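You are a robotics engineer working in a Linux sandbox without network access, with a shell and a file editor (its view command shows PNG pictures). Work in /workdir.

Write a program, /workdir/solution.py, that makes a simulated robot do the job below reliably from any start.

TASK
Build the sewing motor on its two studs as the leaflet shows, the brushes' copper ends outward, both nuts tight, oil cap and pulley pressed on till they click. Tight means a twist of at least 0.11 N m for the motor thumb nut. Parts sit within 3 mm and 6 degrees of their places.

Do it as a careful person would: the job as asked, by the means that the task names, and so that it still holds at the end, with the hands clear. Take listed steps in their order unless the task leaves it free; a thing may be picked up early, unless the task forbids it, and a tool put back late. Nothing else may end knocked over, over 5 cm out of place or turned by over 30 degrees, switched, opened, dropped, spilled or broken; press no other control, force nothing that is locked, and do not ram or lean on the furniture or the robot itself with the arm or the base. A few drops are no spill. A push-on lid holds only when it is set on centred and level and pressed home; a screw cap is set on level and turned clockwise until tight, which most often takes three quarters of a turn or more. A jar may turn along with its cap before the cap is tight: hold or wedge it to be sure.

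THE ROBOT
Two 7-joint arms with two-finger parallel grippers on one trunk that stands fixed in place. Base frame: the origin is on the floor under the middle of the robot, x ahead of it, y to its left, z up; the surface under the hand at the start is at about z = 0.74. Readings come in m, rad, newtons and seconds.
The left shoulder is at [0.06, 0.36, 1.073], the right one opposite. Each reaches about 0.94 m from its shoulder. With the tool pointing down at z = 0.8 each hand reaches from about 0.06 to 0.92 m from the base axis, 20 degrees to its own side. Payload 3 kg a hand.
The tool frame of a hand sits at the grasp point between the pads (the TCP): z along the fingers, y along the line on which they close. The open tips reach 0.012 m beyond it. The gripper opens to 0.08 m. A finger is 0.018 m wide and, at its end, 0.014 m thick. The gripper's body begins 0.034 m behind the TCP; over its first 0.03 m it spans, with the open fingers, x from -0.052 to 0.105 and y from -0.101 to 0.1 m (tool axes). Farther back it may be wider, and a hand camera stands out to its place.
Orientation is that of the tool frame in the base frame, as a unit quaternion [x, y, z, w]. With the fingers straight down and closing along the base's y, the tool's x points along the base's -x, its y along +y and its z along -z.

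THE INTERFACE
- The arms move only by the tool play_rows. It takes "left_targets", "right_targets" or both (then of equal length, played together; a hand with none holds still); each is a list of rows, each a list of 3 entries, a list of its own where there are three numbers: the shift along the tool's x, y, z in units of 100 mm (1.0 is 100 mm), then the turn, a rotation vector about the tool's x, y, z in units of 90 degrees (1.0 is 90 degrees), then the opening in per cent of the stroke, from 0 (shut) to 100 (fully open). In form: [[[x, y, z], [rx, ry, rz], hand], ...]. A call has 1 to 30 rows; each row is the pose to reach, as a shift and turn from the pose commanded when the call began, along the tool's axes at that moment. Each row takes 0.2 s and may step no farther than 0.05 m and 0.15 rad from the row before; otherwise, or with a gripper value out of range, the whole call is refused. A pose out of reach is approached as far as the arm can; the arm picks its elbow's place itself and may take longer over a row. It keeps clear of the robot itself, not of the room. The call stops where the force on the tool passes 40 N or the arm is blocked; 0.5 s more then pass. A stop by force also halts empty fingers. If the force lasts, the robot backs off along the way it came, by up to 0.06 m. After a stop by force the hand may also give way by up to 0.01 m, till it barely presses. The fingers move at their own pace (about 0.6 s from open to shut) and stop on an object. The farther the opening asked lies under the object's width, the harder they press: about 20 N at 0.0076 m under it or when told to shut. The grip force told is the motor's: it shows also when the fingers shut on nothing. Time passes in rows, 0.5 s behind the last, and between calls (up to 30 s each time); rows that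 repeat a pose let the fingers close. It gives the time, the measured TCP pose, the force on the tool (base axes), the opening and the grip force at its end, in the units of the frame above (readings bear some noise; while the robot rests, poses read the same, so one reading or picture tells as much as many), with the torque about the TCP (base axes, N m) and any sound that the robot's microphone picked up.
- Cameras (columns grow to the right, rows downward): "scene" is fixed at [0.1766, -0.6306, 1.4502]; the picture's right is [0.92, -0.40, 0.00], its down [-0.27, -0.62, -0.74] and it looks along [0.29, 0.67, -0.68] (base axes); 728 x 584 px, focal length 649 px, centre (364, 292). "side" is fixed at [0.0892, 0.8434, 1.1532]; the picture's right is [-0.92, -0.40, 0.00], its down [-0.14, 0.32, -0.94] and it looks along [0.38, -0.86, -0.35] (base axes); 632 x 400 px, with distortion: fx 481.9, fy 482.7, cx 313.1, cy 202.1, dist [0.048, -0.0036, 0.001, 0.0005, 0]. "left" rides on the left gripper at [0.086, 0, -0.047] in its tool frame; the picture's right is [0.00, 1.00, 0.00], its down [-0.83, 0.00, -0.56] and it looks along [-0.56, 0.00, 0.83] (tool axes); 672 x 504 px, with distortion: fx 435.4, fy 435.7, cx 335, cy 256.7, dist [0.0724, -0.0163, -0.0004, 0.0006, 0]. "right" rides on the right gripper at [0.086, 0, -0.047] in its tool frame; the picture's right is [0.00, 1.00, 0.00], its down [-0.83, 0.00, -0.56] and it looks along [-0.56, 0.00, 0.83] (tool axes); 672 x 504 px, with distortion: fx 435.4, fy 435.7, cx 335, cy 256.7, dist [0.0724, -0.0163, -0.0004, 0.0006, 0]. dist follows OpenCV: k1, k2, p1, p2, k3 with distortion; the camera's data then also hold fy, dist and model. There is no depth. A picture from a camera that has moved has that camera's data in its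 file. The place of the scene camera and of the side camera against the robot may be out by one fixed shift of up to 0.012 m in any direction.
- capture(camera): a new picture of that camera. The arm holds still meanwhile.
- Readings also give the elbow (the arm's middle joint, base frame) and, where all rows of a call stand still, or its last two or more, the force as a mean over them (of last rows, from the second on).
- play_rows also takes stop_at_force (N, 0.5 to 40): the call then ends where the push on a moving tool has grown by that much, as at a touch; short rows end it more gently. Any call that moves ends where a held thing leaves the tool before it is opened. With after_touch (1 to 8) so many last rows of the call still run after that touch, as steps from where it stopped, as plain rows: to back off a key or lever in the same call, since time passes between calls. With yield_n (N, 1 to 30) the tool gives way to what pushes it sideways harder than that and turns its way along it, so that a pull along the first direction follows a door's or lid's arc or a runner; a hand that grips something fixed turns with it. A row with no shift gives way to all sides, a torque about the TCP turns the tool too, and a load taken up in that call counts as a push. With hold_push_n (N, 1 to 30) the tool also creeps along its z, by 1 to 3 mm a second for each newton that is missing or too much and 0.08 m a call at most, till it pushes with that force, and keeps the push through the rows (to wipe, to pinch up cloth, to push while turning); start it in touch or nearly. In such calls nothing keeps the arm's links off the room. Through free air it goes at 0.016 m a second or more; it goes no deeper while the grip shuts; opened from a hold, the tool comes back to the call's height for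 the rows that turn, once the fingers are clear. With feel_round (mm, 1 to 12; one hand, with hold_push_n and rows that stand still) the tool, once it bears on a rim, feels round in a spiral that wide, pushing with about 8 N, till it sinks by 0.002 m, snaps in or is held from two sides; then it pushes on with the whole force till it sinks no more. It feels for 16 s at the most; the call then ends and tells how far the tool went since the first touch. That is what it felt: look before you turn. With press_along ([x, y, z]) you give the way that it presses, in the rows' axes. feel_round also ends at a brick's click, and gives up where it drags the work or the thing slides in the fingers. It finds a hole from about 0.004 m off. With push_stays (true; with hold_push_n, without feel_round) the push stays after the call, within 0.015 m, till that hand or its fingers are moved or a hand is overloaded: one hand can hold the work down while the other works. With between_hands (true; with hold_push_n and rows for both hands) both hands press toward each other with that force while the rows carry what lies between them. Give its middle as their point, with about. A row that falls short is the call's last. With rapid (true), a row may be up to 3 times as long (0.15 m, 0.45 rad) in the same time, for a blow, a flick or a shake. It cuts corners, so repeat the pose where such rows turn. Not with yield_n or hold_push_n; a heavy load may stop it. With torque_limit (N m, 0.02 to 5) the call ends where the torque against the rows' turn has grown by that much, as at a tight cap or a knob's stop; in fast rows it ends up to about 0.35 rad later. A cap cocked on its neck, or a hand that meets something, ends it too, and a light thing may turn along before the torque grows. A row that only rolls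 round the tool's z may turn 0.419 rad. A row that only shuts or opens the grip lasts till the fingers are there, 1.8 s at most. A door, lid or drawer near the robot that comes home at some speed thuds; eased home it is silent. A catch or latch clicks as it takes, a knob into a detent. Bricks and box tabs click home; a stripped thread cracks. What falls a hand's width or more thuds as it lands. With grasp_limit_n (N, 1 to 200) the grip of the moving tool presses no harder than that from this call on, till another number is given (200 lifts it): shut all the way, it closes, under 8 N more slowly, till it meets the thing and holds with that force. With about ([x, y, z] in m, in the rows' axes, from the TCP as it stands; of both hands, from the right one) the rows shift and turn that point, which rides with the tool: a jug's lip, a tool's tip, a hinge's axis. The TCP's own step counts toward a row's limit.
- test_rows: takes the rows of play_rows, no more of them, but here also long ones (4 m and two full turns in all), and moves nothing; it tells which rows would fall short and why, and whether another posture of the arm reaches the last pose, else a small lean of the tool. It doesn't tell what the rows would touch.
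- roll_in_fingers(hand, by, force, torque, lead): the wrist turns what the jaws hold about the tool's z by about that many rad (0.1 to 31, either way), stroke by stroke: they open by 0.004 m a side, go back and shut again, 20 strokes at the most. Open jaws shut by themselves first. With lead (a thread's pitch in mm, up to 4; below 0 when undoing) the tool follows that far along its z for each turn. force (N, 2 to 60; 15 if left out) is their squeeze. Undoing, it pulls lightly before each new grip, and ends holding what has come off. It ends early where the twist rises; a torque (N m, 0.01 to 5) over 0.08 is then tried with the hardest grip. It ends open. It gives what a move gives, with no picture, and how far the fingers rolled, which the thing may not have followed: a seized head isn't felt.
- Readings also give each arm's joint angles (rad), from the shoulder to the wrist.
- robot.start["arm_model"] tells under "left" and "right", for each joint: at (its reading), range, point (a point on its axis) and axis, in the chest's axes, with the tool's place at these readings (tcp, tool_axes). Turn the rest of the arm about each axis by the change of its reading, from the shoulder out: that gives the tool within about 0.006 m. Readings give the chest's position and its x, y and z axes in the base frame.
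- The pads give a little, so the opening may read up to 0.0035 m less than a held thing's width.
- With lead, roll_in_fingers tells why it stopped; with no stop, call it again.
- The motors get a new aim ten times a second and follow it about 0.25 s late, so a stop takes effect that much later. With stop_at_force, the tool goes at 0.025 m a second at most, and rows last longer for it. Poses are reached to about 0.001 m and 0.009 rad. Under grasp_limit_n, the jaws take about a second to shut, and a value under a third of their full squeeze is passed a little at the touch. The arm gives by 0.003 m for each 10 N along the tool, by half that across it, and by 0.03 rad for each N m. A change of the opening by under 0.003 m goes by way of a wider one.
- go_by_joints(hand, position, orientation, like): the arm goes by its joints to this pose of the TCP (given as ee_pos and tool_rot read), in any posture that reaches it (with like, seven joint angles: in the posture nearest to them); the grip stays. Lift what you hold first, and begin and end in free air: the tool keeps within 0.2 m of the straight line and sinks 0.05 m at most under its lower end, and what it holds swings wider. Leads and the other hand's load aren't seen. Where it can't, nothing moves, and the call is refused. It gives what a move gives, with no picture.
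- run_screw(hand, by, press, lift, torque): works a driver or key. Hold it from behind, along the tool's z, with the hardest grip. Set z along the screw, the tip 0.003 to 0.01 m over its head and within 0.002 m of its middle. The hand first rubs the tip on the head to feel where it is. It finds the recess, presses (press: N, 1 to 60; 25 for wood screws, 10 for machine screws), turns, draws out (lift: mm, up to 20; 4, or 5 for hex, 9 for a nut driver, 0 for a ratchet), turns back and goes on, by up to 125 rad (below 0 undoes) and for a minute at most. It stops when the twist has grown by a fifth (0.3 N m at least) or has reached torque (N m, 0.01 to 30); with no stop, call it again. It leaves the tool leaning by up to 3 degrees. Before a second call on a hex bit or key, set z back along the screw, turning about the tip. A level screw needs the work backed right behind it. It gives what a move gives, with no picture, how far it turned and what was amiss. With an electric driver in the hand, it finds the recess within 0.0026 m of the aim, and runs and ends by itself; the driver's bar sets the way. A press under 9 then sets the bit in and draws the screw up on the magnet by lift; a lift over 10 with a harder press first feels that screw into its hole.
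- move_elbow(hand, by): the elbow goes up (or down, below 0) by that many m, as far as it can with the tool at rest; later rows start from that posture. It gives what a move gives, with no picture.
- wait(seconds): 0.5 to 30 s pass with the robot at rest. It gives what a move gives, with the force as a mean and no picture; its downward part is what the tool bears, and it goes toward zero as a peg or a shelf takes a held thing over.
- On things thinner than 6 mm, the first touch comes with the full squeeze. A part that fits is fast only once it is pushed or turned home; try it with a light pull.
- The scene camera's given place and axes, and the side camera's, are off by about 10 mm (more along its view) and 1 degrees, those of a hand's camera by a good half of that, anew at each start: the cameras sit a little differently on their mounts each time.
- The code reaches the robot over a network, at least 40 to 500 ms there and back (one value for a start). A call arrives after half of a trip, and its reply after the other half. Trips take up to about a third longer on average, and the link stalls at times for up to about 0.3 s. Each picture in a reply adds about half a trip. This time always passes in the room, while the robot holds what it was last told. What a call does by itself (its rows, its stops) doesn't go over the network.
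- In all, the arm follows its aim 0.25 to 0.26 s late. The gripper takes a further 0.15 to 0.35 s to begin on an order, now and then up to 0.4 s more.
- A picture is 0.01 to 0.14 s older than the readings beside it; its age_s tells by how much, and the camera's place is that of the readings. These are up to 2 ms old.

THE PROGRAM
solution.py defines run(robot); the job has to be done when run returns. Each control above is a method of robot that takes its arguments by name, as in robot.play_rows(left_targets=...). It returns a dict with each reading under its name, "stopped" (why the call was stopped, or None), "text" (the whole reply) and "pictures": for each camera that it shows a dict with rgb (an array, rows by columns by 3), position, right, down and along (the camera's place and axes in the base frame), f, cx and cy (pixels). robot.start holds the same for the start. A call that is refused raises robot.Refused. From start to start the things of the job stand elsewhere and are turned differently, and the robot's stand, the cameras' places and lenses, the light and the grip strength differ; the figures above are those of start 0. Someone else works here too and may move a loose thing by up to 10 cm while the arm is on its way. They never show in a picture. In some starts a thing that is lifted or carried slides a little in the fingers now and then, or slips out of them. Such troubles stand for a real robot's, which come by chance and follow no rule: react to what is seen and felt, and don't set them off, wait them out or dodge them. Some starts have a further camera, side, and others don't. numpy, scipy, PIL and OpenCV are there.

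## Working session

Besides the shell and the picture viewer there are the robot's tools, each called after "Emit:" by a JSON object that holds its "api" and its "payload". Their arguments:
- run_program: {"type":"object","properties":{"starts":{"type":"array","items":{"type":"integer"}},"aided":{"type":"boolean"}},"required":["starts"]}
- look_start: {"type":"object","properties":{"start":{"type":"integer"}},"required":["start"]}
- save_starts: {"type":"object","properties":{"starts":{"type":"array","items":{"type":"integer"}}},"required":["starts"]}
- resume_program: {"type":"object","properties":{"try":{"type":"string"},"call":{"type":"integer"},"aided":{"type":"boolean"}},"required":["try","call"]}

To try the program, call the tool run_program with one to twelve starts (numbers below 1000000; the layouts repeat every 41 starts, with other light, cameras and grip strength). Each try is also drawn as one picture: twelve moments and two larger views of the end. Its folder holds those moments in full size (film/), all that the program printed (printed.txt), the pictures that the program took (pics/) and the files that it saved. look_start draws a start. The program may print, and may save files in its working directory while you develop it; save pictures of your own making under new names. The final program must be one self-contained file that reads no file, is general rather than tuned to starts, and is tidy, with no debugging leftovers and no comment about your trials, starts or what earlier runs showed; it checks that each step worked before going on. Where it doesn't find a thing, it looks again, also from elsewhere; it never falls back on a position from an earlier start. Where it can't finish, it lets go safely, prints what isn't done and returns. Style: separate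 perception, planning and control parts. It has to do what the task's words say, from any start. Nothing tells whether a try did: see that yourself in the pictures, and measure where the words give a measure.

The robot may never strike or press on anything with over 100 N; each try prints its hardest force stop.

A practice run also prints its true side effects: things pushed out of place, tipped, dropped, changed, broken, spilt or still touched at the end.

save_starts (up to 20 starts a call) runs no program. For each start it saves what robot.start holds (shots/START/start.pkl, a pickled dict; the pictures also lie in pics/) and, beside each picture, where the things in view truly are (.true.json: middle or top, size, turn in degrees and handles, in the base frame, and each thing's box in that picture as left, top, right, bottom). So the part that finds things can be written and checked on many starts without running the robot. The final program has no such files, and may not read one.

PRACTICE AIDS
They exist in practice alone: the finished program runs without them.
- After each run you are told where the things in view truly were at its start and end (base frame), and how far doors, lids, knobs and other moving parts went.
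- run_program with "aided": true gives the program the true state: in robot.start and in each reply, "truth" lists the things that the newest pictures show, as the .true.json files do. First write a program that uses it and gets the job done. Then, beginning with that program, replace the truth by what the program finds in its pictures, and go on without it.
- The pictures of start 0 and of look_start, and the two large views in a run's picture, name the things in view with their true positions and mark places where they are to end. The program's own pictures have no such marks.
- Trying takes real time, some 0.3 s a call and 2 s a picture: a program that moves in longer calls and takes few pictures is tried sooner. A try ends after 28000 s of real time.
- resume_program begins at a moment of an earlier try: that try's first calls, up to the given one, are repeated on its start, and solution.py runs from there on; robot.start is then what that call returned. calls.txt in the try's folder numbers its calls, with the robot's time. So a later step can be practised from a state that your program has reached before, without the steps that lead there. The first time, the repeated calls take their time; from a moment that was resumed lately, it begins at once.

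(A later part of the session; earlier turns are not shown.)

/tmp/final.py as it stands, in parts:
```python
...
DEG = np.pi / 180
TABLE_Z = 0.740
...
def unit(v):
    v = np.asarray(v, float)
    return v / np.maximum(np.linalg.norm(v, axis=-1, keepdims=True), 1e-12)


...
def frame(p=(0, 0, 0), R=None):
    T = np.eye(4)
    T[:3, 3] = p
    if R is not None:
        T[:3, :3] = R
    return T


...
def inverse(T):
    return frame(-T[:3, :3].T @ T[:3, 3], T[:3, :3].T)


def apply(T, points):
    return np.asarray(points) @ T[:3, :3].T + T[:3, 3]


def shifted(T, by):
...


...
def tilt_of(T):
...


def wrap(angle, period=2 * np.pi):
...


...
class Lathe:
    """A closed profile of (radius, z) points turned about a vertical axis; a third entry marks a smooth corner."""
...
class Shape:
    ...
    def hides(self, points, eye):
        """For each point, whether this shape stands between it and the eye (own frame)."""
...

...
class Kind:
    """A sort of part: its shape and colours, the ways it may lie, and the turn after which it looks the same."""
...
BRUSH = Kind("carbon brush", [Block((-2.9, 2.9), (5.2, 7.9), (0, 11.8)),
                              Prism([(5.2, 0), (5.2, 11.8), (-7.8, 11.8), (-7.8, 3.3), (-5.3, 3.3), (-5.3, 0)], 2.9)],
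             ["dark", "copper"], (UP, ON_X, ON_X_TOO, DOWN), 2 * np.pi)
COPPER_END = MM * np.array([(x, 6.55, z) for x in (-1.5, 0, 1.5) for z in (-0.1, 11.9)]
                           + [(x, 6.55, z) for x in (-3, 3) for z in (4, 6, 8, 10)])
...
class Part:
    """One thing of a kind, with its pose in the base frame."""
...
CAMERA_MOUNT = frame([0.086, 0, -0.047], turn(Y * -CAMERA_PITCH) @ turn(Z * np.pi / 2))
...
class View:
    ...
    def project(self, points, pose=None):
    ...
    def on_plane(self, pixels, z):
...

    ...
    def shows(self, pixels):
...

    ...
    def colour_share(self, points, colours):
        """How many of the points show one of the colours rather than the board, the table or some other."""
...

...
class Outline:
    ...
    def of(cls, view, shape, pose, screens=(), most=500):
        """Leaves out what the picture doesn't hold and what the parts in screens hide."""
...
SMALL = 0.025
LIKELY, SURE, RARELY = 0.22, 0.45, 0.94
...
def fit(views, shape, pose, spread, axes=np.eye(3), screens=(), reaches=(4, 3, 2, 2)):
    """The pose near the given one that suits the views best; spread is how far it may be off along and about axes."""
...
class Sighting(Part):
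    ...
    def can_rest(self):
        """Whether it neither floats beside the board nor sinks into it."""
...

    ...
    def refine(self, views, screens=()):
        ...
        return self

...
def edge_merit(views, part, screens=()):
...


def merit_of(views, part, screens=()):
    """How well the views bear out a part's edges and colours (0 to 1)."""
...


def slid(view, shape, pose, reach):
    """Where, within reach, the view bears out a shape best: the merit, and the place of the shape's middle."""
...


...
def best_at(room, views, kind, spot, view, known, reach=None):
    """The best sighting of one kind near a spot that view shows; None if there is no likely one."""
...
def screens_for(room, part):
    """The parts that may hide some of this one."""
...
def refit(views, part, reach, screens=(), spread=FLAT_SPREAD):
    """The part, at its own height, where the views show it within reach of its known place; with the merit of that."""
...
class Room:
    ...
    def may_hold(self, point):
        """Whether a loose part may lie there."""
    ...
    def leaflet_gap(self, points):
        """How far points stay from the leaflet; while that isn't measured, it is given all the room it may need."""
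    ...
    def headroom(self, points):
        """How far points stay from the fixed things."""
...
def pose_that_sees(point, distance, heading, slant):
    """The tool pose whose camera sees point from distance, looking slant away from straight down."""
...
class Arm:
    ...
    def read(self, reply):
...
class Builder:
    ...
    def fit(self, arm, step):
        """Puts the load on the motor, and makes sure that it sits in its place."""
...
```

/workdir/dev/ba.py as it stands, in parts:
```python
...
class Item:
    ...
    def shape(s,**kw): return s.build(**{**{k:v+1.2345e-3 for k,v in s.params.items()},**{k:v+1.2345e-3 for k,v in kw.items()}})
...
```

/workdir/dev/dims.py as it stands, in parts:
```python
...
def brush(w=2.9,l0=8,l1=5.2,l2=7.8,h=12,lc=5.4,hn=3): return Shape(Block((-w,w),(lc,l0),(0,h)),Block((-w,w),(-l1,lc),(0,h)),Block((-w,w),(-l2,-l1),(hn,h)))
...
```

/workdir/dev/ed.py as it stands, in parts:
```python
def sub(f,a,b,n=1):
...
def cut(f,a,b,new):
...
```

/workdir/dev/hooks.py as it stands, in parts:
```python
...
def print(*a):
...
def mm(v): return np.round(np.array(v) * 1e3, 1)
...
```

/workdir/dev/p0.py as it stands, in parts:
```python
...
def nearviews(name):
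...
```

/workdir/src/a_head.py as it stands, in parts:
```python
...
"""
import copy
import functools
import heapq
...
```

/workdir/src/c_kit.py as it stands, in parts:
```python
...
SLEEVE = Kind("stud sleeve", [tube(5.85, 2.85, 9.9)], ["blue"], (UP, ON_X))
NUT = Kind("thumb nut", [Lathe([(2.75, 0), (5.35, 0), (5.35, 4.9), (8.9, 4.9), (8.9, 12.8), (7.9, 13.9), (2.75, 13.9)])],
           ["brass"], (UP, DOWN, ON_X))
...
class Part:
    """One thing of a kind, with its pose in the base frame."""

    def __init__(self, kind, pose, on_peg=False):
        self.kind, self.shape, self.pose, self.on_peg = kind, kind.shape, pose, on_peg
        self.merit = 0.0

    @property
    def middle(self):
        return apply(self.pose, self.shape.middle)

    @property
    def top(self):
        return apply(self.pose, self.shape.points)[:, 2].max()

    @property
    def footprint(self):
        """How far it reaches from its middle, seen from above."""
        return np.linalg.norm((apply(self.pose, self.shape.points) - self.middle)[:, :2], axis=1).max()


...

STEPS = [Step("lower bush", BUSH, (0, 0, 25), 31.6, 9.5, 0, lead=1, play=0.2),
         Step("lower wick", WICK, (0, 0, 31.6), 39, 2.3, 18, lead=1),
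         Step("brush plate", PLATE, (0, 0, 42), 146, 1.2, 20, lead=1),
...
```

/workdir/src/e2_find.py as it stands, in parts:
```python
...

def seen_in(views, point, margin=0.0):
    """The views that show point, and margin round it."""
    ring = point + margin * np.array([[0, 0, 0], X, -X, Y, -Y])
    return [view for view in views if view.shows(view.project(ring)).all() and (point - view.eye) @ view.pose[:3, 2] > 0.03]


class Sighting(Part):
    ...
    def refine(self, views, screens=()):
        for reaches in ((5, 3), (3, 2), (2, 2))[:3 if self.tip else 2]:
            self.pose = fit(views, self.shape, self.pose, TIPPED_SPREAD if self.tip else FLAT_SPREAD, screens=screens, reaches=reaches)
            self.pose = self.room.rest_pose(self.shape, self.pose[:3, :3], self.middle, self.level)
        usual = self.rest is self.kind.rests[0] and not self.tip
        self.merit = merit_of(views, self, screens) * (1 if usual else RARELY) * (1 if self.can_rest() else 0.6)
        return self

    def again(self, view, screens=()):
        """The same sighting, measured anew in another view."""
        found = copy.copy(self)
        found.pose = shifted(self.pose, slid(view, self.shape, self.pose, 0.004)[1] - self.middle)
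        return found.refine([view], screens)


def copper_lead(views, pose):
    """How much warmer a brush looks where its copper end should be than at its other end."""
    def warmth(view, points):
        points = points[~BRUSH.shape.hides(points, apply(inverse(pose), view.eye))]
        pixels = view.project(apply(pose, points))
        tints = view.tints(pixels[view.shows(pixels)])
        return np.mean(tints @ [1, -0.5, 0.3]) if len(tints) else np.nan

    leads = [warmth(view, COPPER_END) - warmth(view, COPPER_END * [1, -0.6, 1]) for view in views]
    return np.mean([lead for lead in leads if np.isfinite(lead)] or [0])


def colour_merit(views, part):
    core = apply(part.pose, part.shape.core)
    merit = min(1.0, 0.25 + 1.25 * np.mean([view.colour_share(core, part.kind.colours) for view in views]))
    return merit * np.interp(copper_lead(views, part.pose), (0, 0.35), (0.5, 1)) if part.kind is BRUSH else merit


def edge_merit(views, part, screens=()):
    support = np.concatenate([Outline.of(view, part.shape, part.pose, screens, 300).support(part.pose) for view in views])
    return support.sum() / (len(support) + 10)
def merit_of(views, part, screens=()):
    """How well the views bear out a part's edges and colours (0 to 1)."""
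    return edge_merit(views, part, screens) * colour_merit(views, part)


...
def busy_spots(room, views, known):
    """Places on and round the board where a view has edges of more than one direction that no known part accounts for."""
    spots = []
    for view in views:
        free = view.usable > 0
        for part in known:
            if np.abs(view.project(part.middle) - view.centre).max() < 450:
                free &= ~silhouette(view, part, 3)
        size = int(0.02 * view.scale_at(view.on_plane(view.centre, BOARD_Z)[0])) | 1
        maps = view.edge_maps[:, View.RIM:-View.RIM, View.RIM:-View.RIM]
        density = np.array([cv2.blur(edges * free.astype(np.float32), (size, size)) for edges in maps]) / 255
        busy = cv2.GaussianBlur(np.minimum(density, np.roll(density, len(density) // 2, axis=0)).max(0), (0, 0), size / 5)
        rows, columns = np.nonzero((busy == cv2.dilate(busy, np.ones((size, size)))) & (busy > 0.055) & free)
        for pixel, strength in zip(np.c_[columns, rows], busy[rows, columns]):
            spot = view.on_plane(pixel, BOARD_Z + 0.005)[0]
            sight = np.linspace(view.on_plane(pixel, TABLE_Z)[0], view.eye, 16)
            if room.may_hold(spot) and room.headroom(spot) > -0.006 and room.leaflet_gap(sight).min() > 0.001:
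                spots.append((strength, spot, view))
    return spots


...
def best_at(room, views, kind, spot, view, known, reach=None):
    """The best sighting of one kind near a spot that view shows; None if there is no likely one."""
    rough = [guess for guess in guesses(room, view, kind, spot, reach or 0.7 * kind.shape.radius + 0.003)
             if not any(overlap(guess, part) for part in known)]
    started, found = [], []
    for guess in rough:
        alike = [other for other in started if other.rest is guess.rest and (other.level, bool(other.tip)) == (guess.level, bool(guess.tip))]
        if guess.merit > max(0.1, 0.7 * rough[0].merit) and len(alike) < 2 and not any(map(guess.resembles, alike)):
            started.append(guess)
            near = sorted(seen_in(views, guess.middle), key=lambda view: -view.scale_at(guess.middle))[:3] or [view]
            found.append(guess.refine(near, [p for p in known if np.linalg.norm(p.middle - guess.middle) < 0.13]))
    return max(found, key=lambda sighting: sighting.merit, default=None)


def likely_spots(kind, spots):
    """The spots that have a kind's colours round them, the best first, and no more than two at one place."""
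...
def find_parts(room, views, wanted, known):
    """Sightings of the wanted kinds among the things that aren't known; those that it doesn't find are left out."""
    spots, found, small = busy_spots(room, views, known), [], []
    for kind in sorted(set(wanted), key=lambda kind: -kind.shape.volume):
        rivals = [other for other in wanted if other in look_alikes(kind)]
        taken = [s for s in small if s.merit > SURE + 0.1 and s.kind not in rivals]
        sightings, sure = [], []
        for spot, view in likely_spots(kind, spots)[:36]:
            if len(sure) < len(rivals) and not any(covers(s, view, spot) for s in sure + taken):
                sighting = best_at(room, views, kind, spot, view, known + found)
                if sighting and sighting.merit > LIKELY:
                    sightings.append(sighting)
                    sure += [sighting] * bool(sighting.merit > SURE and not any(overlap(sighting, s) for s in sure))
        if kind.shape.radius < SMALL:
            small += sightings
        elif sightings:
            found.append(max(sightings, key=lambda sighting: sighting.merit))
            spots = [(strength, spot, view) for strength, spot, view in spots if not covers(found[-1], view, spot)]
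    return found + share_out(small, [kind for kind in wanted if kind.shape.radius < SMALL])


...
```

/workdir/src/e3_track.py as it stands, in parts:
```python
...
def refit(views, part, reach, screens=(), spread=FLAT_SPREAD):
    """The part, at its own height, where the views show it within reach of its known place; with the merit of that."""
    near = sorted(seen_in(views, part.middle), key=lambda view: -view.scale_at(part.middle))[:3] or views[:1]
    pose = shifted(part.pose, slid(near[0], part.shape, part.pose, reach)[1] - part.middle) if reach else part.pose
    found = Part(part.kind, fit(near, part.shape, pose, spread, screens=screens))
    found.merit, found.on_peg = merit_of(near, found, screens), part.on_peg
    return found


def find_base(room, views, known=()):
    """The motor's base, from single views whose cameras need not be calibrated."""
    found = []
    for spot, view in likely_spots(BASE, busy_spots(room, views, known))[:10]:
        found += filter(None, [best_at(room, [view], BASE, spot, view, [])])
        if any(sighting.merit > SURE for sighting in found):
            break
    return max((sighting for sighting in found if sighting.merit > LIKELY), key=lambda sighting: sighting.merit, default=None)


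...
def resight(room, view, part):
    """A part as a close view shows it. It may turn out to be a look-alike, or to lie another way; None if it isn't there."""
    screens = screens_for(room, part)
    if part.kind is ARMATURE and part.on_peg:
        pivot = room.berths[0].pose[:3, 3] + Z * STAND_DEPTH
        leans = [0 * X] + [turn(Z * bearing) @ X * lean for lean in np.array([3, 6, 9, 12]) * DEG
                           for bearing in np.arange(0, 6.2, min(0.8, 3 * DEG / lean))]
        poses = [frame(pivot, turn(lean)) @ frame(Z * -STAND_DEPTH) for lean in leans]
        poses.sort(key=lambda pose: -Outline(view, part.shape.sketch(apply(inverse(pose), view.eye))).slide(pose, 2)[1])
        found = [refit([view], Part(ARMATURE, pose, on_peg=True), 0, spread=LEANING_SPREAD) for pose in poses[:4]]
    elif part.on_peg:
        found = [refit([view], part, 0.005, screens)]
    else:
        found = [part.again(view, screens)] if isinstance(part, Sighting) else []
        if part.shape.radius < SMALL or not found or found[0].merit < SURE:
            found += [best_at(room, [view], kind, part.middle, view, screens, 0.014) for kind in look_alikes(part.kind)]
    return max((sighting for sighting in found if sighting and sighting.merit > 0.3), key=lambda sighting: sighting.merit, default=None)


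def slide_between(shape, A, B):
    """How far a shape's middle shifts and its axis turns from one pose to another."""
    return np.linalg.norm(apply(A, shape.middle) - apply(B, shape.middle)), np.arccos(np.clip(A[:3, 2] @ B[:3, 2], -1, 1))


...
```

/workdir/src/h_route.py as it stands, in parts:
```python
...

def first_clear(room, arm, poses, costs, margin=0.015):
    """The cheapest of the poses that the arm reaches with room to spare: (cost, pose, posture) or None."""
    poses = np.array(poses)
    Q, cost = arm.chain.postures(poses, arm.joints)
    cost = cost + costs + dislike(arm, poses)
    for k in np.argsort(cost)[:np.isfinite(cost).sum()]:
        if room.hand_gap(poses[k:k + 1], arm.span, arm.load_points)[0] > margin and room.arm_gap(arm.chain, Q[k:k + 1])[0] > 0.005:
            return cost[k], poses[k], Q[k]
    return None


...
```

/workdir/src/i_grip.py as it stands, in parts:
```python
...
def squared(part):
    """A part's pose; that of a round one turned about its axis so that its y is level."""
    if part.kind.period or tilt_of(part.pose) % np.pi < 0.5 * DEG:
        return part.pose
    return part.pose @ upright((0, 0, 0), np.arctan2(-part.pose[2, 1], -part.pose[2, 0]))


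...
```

```bash
cd /workdir; cp -r src /tmp/src_036; cat > /tmp/e1.py <<'E'
exec(open('/workdir/dev/ed.py').read())
# ---- kit
sub('c_kit','''NUT = Kind("thumb nut", [Lathe([(2.75, 0), (5.35, 0), (5.35, 4.9), (8.9, 4.9), (8.9, 12.8), (7.9, 13.9), (2.75, 13.9)])],''',
'''NUT = Kind("thumb nut", [Lathe([(2.75, 0.8, 0), (3.4, 0), (5.35, 0), (5.35, 4.9), (8.9, 4.9), (8.9, 12.8), (7.9, 13.9), (2.75, 13.9)])],''')
sub('c_kit','''    """One thing of a kind, with its pose in the base frame."""

    def __init__(self, kind, pose, on_peg=False):
        self.kind, self.shape, self.pose, self.on_peg = kind, kind.shape, pose, on_peg
        self.merit = 0.0
''','''    """One thing of a kind, with its pose in the base frame. Unless it is sure, it needs a closer look before it is taken."""

    def __init__(self, kind, pose, on_peg=False, sure=False):
        self.kind, self.shape, self.pose, self.on_peg = kind, kind.shape, pose, on_peg
        self.merit, self.sure = 0.0, sure or on_peg
''')
sub('c_kit','lead=1, play=0.2)','lead=1, play=0.28)')
sub('c_kit','39, 2.3, 18, lead=1)','39, 2.3, 18, lead=1, play=0.4)')
# ---- finder
sub('e2_find','''        self.merit = merit_of(views, self, screens) * (1 if usual else RARELY) * (1 if self.can_rest() else 0.6)
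        return self

    def again(self, view, screens=()):
        """The same sighting, measured anew in another view."""
        found = copy.copy(self)
        found.pose = shifted(self.pose, slid(view, self.shape, self.pose, 0.004)[1] - self.middle)
        return found.refine([view], screens)


def copper_lead(views, pose):
    """How much warmer a brush looks where its copper end should be than at its other end."""
    def warmth(view, points):
        points = points[~BRUSH.shape.hides(points, apply(inverse(pose), view.eye))]
        pixels = view.project(apply(pose, points))
        tints = view.tints(pixels[view.shows(pixels)])
        return np.mean(tints @ [1, -0.5, 0.3]) if len(tints) else np.nan

    leads = [warmth(view, COPPER_END) - warmth(view, COPPER_END * [1, -0.6, 1]) for view in views]
    return np.mean([lead for lead in leads if np.isfinite(lead)] or [0])


def colour_merit(views, part):
    core = apply(part.pose, part.shape.core)
    merit = min(1.0, 0.25 + 1.25 * np.mean([view.colour_share(core, part.kind.colours) for view in views]))
    return merit * np.interp(copper_lead(views, part.pose), (0, 0.35), (0.5, 1)) if part.kind is BRUSH else merit
''','''        self.merit = merit_of(views, self, screens) * (1 if usual else RARELY) * (1 if self.can_rest() else 0.6)
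        self.sure = usual and self.shape.radius > SMALL and self.merit > SURE
        return self


def in_sight(eye, points, screens):
    """Those of the points that none of the parts in screens hides from eye."""
    for screen in screens:
        to_screen = inverse(screen.pose)
        points = points[~screen.shape.hides(apply(to_screen, points), apply(to_screen, eye))]
    return points


def copper_lead(views, brush, screens):
    """How much warmer a brush looks where its copper end should be than at its other end."""
    def warmth(view, points):
        pixels = view.project(in_sight(view.eye, apply(brush.pose, points), [brush, *screens]))
        tints = view.tints(pixels[view.shows(pixels)])
        return np.mean(tints @ [1, -0.5, 0.3]) if len(tints) > 2 else np.nan

    leads = [warmth(view, COPPER_END) - warmth(view, COPPER_END * [1, -0.6, 1]) for view in views]
    return np.mean([lead for lead in leads if np.isfinite(lead)] or [0.15])


def colour_merit(views, part, screens=()):
    cores = [in_sight(view.eye, apply(part.pose, part.shape.core), screens) for view in views]
    shares = [view.colour_share(core, part.kind.colours) for view, core in zip(views, cores)]
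    merit = min(1.0, 0.25 + 1.25 * np.average(shares, weights=[len(core) + 1 for core in cores]))
    return merit * np.interp(copper_lead(views, part, screens), (0, 0.35), (0.5, 1)) if part.kind is BRUSH else merit
''')
sub('e2_find','edge_merit(views, part, screens) * colour_merit(views, part)','edge_merit(views, part, screens) * colour_merit(views, part, screens)')
sub('e2_find','''            sight = np.linspace(view.on_plane(pixel, TABLE_Z)[0], view.eye, 16)
            if room.may_hold(spot) and room.headroom(spot) > -0.006 and room.leaflet_gap(sight).min() > 0.001:
''','''            on_leaflet = room.leaflet_gap(np.linspace(view.on_plane(pixel, TABLE_Z)[0], view.eye, 16)).min() < 0.001
            if room.may_hold(spot) and room.headroom(np.linspace(spot, view.eye, 60)).min() > -0.006 and not on_leaflet:
''')
# ---- tracking
sub('e3_track','''    found = Part(part.kind, fit(near, part.shape, pose, spread, screens=screens))
    found.merit, found.on_peg = merit_of(near, found, screens), part.on_peg
''','''    found = Part(part.kind, fit(near, part.shape, pose, spread, screens=screens), part.on_peg, part.sure)
    found.merit = merit_of(near, found, screens)
''')
sub('e3_track','''    """A part as a close view shows it. It may turn out to be a look-alike, or to lie another way; None if it isn't there."""
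    screens = screens_for(room, part)
''','''    """A part as a close view shows it, about where and as it is known to lie; None if the view doesn't bear that out."""
''')
cut('e3_track','''    elif part.on_peg:
        found = [refit''','''def slide_between''','''    else:
        found = [refit([view], part, reach, screens_for(room, part)) for reach in (0.002, 0.006)]
    return best_of(found, 0.3)


def identify(room, views, kinds, part):
    """What close views from several sides show at a part's place: it may be a look-alike, or lie another way."""
    screens, reach = screens_for(room, part), max(0.016, 0.6 * part.shape.radius)
    return best_of([best_at(room, views, kind, part.middle, view, screens, reach) for kind in kinds for view in views], LIKELY)


''')
sub('e3_track','''    return max((sighting for sighting in found if sighting.merit > LIKELY), key=lambda sighting: sighting.merit, default=None)
''','''    return best_of(found, LIKELY)
''')
sub('e2_find','''def seen_in(views''','''def best_of(parts, least=0.0):
    """The part with the highest merit, if that is over least."""
    return max((part for part in parts if part and part.merit > least), key=lambda part: part.merit, default=None)


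def seen_in(views''')
sub('e2_find','''    return max(found, key=lambda sighting: sighting.merit, default=None)


def likely_spots''','''    return best_of(found)


def likely_spots''')
sub('e2_find','found.append(max(sightings, key=lambda sighting: sighting.merit))','found.append(best_of(sightings))')
sub('a_head','import copy\n','')
# ---- planning
sub('i_grip','tilt_of(part.pose) % np.pi < 0.5 * DEG','abs(wrap(tilt_of(part.pose), np.pi)) < 0.5 * DEG')
sub('h_route','''def first_clear(''','''def open_sides(room, part, distance, slant, views):
    """The headings from which a slanted look shows most of a part, and sides of it that the views don't show yet."""
    headings, core, merits = np.arange(0, 360, 30) * DEG, apply(part.pose, part.shape.core[::2]), []
    for heading in headings:
        eye = (pose_that_sees(part.middle, distance, heading, slant) @ CAMERA_MOUNT)[:3, 3]
        shown = in_sight(eye, core, screens_for(room, part))
        lines = shown[:, None] + np.geomspace(0.02, 1, 12)[:, None] * (eye - shown)[:, None]
        alike = max([unit(eye - part.middle) @ unit(view.eye - part.middle) for view in views], default=0)
        merits.append(np.sum(room.headroom(lines).min(1, initial=1) > -0.003) / len(core) - 2.5 * max(alike - 0.55, 0))
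    return headings[np.array(merits) > max(merits) - 0.15]


def first_clear(''')
E
python /tmp/e1.py; cat dev/ed.py; grep -n 'copy\.' src/*.py; export OMP_NUM_THREADS=1 OPENBLAS_NUM_THREADS=1; cat dev/all.py | head; cat > /tmp/a.py <<'E'
exec(open('/workdir/dev/lk.py').read().split("if __name__")[0])
for n in ('bush','brush','cap'):
    V=nearviews(n)
    for v in V[:5]:
        c=np.array(v.of['centre']); d=v.eye-c; print(n,v.s,v.of['tilt'],'dist %.0f slant %.0f bearing %.0f'%(1e3*np.linalg.norm(d),np.arccos(unit(d)[2])/DEG,np.arctan2(d[1],d[0])/DEG),mm(c))
E
python /tmp/a.py
```

```text
def sub(f,a,b,n=1):
    f='/workdir/'+('' if '/' in f else 'src/')+f; s=open(f).read(); assert s.count(a)>=1,(f,a); open(f,'w').write(s.replace(a,b) if n==0 else s.replace(a,b,n))
def cut(f,a,b,new):
    f='/workdir/'+('' if '/' in f else 'src/')+f; s=open(f).read(); i=s.index(a); j=s.index(b,i) if b else len(s); open(f,'w').write(s[:i]+new+s[j:])
src/e2_find.py:64:        found = copy.copy(self)
import glob,pickle,time,sys,json,os
import cv2; cv2.setNumThreads(1)
for f in sorted(glob.glob('/workdir/src/*.py')): exec(compile(open(f).read(),f,'exec'))
np.set_printoptions(precision=4,suppress=True,linewidth=200)
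bush 41 0 dist 173 slant 35 bearing -63 [330. 176. 759.]
bush 41 0 dist 160 slant 36 bearing -12 [ 493. -333.  759.]
bush 42 0 dist 162 slant 33 bearing -16 [541. 133. 759.]
bush 42 0 dist 162 slant 33 bearing 114 [435. 208. 759.]
bush 43 180 dist 166 slant 34 bearing 95 [242. -29. 747.]
brush 41 0 dist 175 slant 35 bearing 5 [574.  54. 758.]
brush 41 0 dist 174 slant 35 bearing -178 [586. 289. 758.]
brush 42 0 dist 204 slant 18 bearing 49 [696.  88. 758.]
brush 42 0 dist 162 slant 33 bearing 73 [553. 201. 758.]
brush 43 0 dist 214 slant 34 bearing -128 [441.  61. 758.]
cap 41 0 dist 162 slant 36 bearing 78 [ 323. -142.  757.]
cap 42 0 dist 163 slant 33 bearing 21 [455. 100. 757.]
cap 43 0 dist 169 slant 19 bearing -163 [ 329. -393.  757.]
cap 44 22 dist 202 slant 55 bearing -29 [ 254. -340.  751.]
cap 44 22 dist 152 slant 10 bearing -72 [ 254. -340.  751.]Traceback (most recent call last):
  File "/tmp/e1.py", line 3, in <module>
    sub('c_kit','''NUT = Kind("thumb nut", [Lathe([(2.75, 0), (5.35, 0), (5.35, 4.9), (8.9, 4.9), (8.9, 12.8), (7.9, 13.9), (2.75, 13.9)])],''',
    ~~~^^^^^^^^^^^^^^^^^^^^^^^^^^^^^^^^^^^^^^^^^^^^^^^^^^^^^^^^^^^^^^^^^^^^^^^^^^^^^^^^^^^^^^^^^^^^^^^^^^^^^^^^^^^^^^^^^^^^^^^^^^^^^^^^^^^^^^^^^
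    '''NUT = Kind("thumb nut", [Lathe([(2.75, 0.8, 0), (3.4, 0), (5.35, 0), (5.35, 4.9), (8.9, 4.9), (8.9, 12.8), (7.9, 13.9), (2.75, 13.9)])],''')
    ^^^^^^^^^^^^^^^^^^^^^^^^^^^^^^^^^^^^^^^^^^^^^^^^^^^^^^^^^^^^^^^^^^^^^^^^^^^^^^^^^^^^^^^^^^^^^^^^^^^^^^^^^^^^^^^^^^^^^^^^^^^^^^^^^^^^^^^^^^^^^^^
  File "<string>", line 2, in sub
FileNotFoundError: [Errno 2] No such file or directory: '/workdir/src/c_kit'
```

```bash
cd /workdir; ls; ls src dev; wc -l src/*.py; cat dev/ed.py; cat /tmp/e1.py
```

```text
dev
pics
runs
shots
solution.py
src
start0
dev:
__pycache__
all.py
ba.py
build.sh
cal.pkl
cal1.py
cal2.py
cal3.py
cal4.py
dat.py
dims.py
dims2.py
dims3.py
ed.py
found.pkl
head.py
hooks.py
lg.sh
lib0.py
lib1.py
lib2.py
lk.py
m0.pkl
mock0.py
mock1.py
mont.py
names.py
near.pkl
p0.py
queue.txt
r12.sh
r8.sh
reach.py
results.txt
resume.txt
sh.py
shapes0.py
stats.py
t1.py
t10.py
t11.py
t12.py
t13.py
t14.py
t15.py
t16.py
t17.py
t18.py
t19.py
t2.py
t20.py
t21.py
t22.py
t23.py
t3.py
t30.py
t31.py
t32.py
t33.py
t4.py
t5.py
t6.py
t7.py
t8.py
t9.py
tool.py
tr.py
tr.sh
truth.pkl
x1.py
x2.py
x3.py
x4.py
x5.py
x6.py

src:
a_head.py
b_geom.py
c_kit.py
d_view.py
e1_calib.py
e2_find.py
e3_track.py
f_kin.py
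g_room.py
h_route.py
i_grip.py
k_arm.py
m_bench.py
n_job.py
    37 src/a_head.py
   252 src/b_geom.py
   224 src/c_kit.py
   206 src/d_view.py
   113 src/e1_calib.py
   239 src/e2_find.py
   164 src/e3_track.py
   105 src/f_kin.py
   142 src/g_room.py
   118 src/h_route.py
   326 src/i_grip.py
   160 src/k_arm.py
   162 src/m_bench.py
   343 src/n_job.py
  2591 total
def sub(f,a,b,n=1):
    f='/workdir/'+('' if '/' in f else 'src/')+f; s=open(f).read(); assert s.count(a)>=1,(f,a); open(f,'w').write(s.replace(a,b) if n==0 else s.replace(a,b,n))
def cut(f,a,b,new):
    f='/workdir/'+('' if '/' in f else 'src/')+f; s=open(f).read(); i=s.index(a); j=s.index(b,i) if b else len(s); open(f,'w').write(s[:i]+new+s[j:])
exec(open('/workdir/dev/ed.py').read())
# ---- kit
sub('c_kit','''NUT = Kind("thumb nut", [Lathe([(2.75, 0), (5.35, 0), (5.35, 4.9), (8.9, 4.9), (8.9, 12.8), (7.9, 13.9), (2.75, 13.9)])],''',
'''NUT = Kind("thumb nut", [Lathe([(2.75, 0.8, 0), (3.4, 0), (5.35, 0), (5.35, 4.9), (8.9, 4.9), (8.9, 12.8), (7.9, 13.9), (2.75, 13.9)])],''')
sub('c_kit','''    """One thing of a kind, with its pose in the base frame."""

    def __init__(self, kind, pose, on_peg=False):
        self.kind, self.shape, self.pose, self.on_peg = kind, kind.shape, pose, on_peg
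        self.merit = 0.0
''','''    """One thing of a kind, with its pose in the base frame. Unless it is sure, it needs a closer look before it is taken."""

    def __init__(self, kind, pose, on_peg=False, sure=False):
        self.kind, self.shape, self.pose, self.on_peg = kind, kind.shape, pose, on_peg
        self.merit, self.sure = 0.0, sure or on_peg
''')
sub('c_kit','lead=1, play=0.2)','lead=1, play=0.28)')
sub('c_kit','39, 2.3, 18, lead=1)','39, 2.3, 18, lead=1, play=0.4)')
# ---- finder
sub('e2_find','''        self.merit = merit_of(views, self, screens) * (1 if usual else RARELY) * (1 if self.can_rest() else 0.6)
        return self

    def again(self, view, screens=()):
        """The same sighting, measured anew in another view."""
        found = copy.copy(self)
        found.pose = shifted(self.pose, slid(view, self.shape, self.pose, 0.004)[1] - self.middle)
        return found.refine([view], screens)


def copper_lead(views, pose):
    """How much warmer a brush looks where its copper end should be than at its other end."""
    def warmth(view, points):
        points = points[~BRUSH.shape.hides(points, apply(inverse(pose), view.eye))]
        pixels = view.project(apply(pose, points))
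        tints = view.tints(pixels[view.shows(pixels)])
        return np.mean(tints @ [1, -0.5, 0.3]) if len(tints) else np.nan

    leads = [warmth(view, COPPER_END) - warmth(view, COPPER_END * [1, -0.6, 1]) for view in views]
    return np.mean([lead for lead in leads if np.isfinite(lead)] or [0])


def colour_merit(views, part):
    core = apply(part.pose, part.shape.core)
    merit = min(1.0, 0.25 + 1.25 * np.mean([view.colour_share(core, part.kind.colours) for view in views]))
    return merit * np.interp(copper_lead(views, part.pose), (0, 0.35), (0.5, 1)) if part.kind is BRUSH else merit
''','''        self.merit = merit_of(views, self, screens) * (1 if usual else RARELY) * (1 if self.can_rest() else 0.6)
        self.sure = usual and self.shape.radius > SMALL and self.merit > SURE
        return self


def in_sight(eye, points, screens):
    """Those of the points that none of the parts in screens hides from eye."""
    for screen in screens:
        to_screen = inverse(screen.pose)
        points = points[~screen.shape.hides(apply(to_screen, points), apply(to_screen, eye))]
    return points


def copper_lead(views, brush, screens):
    """How much warmer a brush looks where its copper end should be than at its other end."""
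    def warmth(view, points):
        pixels = view.project(in_sight(view.eye, apply(brush.pose, points), [brush, *screens]))
        tints = view.tints(pixels[view.shows(pixels)])
        return np.mean(tints @ [1, -0.5, 0.3]) if len(tints) > 2 else np.nan

    leads = [warmth(view, COPPER_END) - warmth(view, COPPER_END * [1, -0.6, 1]) for view in views]
    return np.mean([lead for lead in leads if np.isfinite(lead)] or [0.15])


def colour_merit(views, part, screens=()):
    cores = [in_sight(view.eye, apply(part.pose, part.shape.core), screens) for view in views]
    shares = [view.colour_share(core, part.kind.colours) for view, core in zip(views, cores)]
    merit = min(1.0, 0.25 + 1.25 * np.average(shares, weights=[len(core) + 1 for core in cores]))
    return merit * np.interp(copper_lead(views, part, screens), (0, 0.35), (0.5, 1)) if part.kind is BRUSH else merit
''')
sub('e2_find','edge_merit(views, part, screens) * colour_merit(views, part)','edge_merit(views, part, screens) * colour_merit(views, part, screens)')
sub('e2_find','''            sight = np.linspace(view.on_plane(pixel, TABLE_Z)[0], view.eye, 16)
            if room.may_hold(spot) and room.headroom(spot) > -0.006 and room.leaflet_gap(sight).min() > 0.001:
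''','''            on_leaflet = room.leaflet_gap(np.linspace(view.on_plane(pixel, TABLE_Z)[0], view.eye, 16)).min() < 0.001
            if room.may_hold(spot) and room.headroom(np.linspace(spot, view.eye, 60)).min() > -0.006 and not on_leaflet:
''')
# ---- tracking
sub('e3_track','''    found = Part(part.kind, fit(near, part.shape, pose, spread, screens=screens))
    found.merit, found.on_peg = merit_of(near, found, screens), part.on_peg
''','''    found = Part(part.kind, fit(near, part.shape, pose, spread, screens=screens), part.on_peg, part.sure)
    found.merit = merit_of(near, found, screens)
''')
sub('e3_track','''    """A part as a close view shows it. It may turn out to be a look-alike, or to lie another way; None if it isn't there."""
    screens = screens_for(room, part)
''','''    """A part as a close view shows it, about where and as it is known to lie; None if the view doesn't bear that out."""
''')
cut('e3_track','''    elif part.on_peg:
        found = [refit''','''def slide_between''','''    else:
        found = [refit([view], part, reach, screens_for(room, part)) for reach in (0.002, 0.006)]
    return best_of(found, 0.3)


def identify(room, views, kinds, part):
    """What close views from several sides show at a part's place: it may be a look-alike, or lie another way."""
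    screens, reach = screens_for(room, part), max(0.016, 0.6 * part.shape.radius)
    return best_of([best_at(room, views, kind, part.middle, view, screens, reach) for kind in kinds for view in views], LIKELY)


''')
sub('e3_track','''    return max((sighting for sighting in found if sighting.merit > LIKELY), key=lambda sighting: sighting.merit, default=None)
''','''    return best_of(found, LIKELY)
''')
sub('e2_find','''def seen_in(views''','''def best_of(parts, least=0.0):
    """The part with the highest merit, if that is over least."""
    return max((part for part in parts if part and part.merit > least), key=lambda part: part.merit, default=None)


def seen_in(views''')
sub('e2_find','''    return max(found, key=lambda sighting: sighting.merit, default=None)


def likely_spots''','''    return best_of(found)


def likely_spots''')
sub('e2_find','found.append(max(sightings, key=lambda sighting: sighting.merit))','found.append(best_of(sightings))')
sub('a_head','import copy\n','')
# ---- planning
sub('i_grip','tilt_of(part.pose) % np.pi < 0.5 * DEG','abs(wrap(tilt_of(part.pose), np.pi)) < 0.5 * DEG')
sub('h_route','''def first_clear(''','''def open_sides(room, part, distance, slant, views):
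    """The headings from which a slanted look shows most of a part, and sides of it that the views don't show yet."""
    headings, core, merits = np.arange(0, 360, 30) * DEG, apply(part.pose, part.shape.core[::2]), []
    for heading in headings:
        eye = (pose_that_sees(part.middle, distance, heading, slant) @ CAMERA_MOUNT)[:3, 3]
        shown = in_sight(eye, core, screens_for(room, part))
        lines = shown[:, None] + np.geomspace(0.02, 1, 12)[:, None] * (eye - shown)[:, None]
        alike = max([unit(eye - part.middle) @ unit(view.eye - part.middle) for view in views], default=0)
        merits.append(np.sum(room.headroom(lines).min(1, initial=1) > -0.003) / len(core) - 2.5 * max(alike - 0.55, 0))
    return headings[np.array(merits) > max(merits) - 0.15]


def first_clear(''')
```

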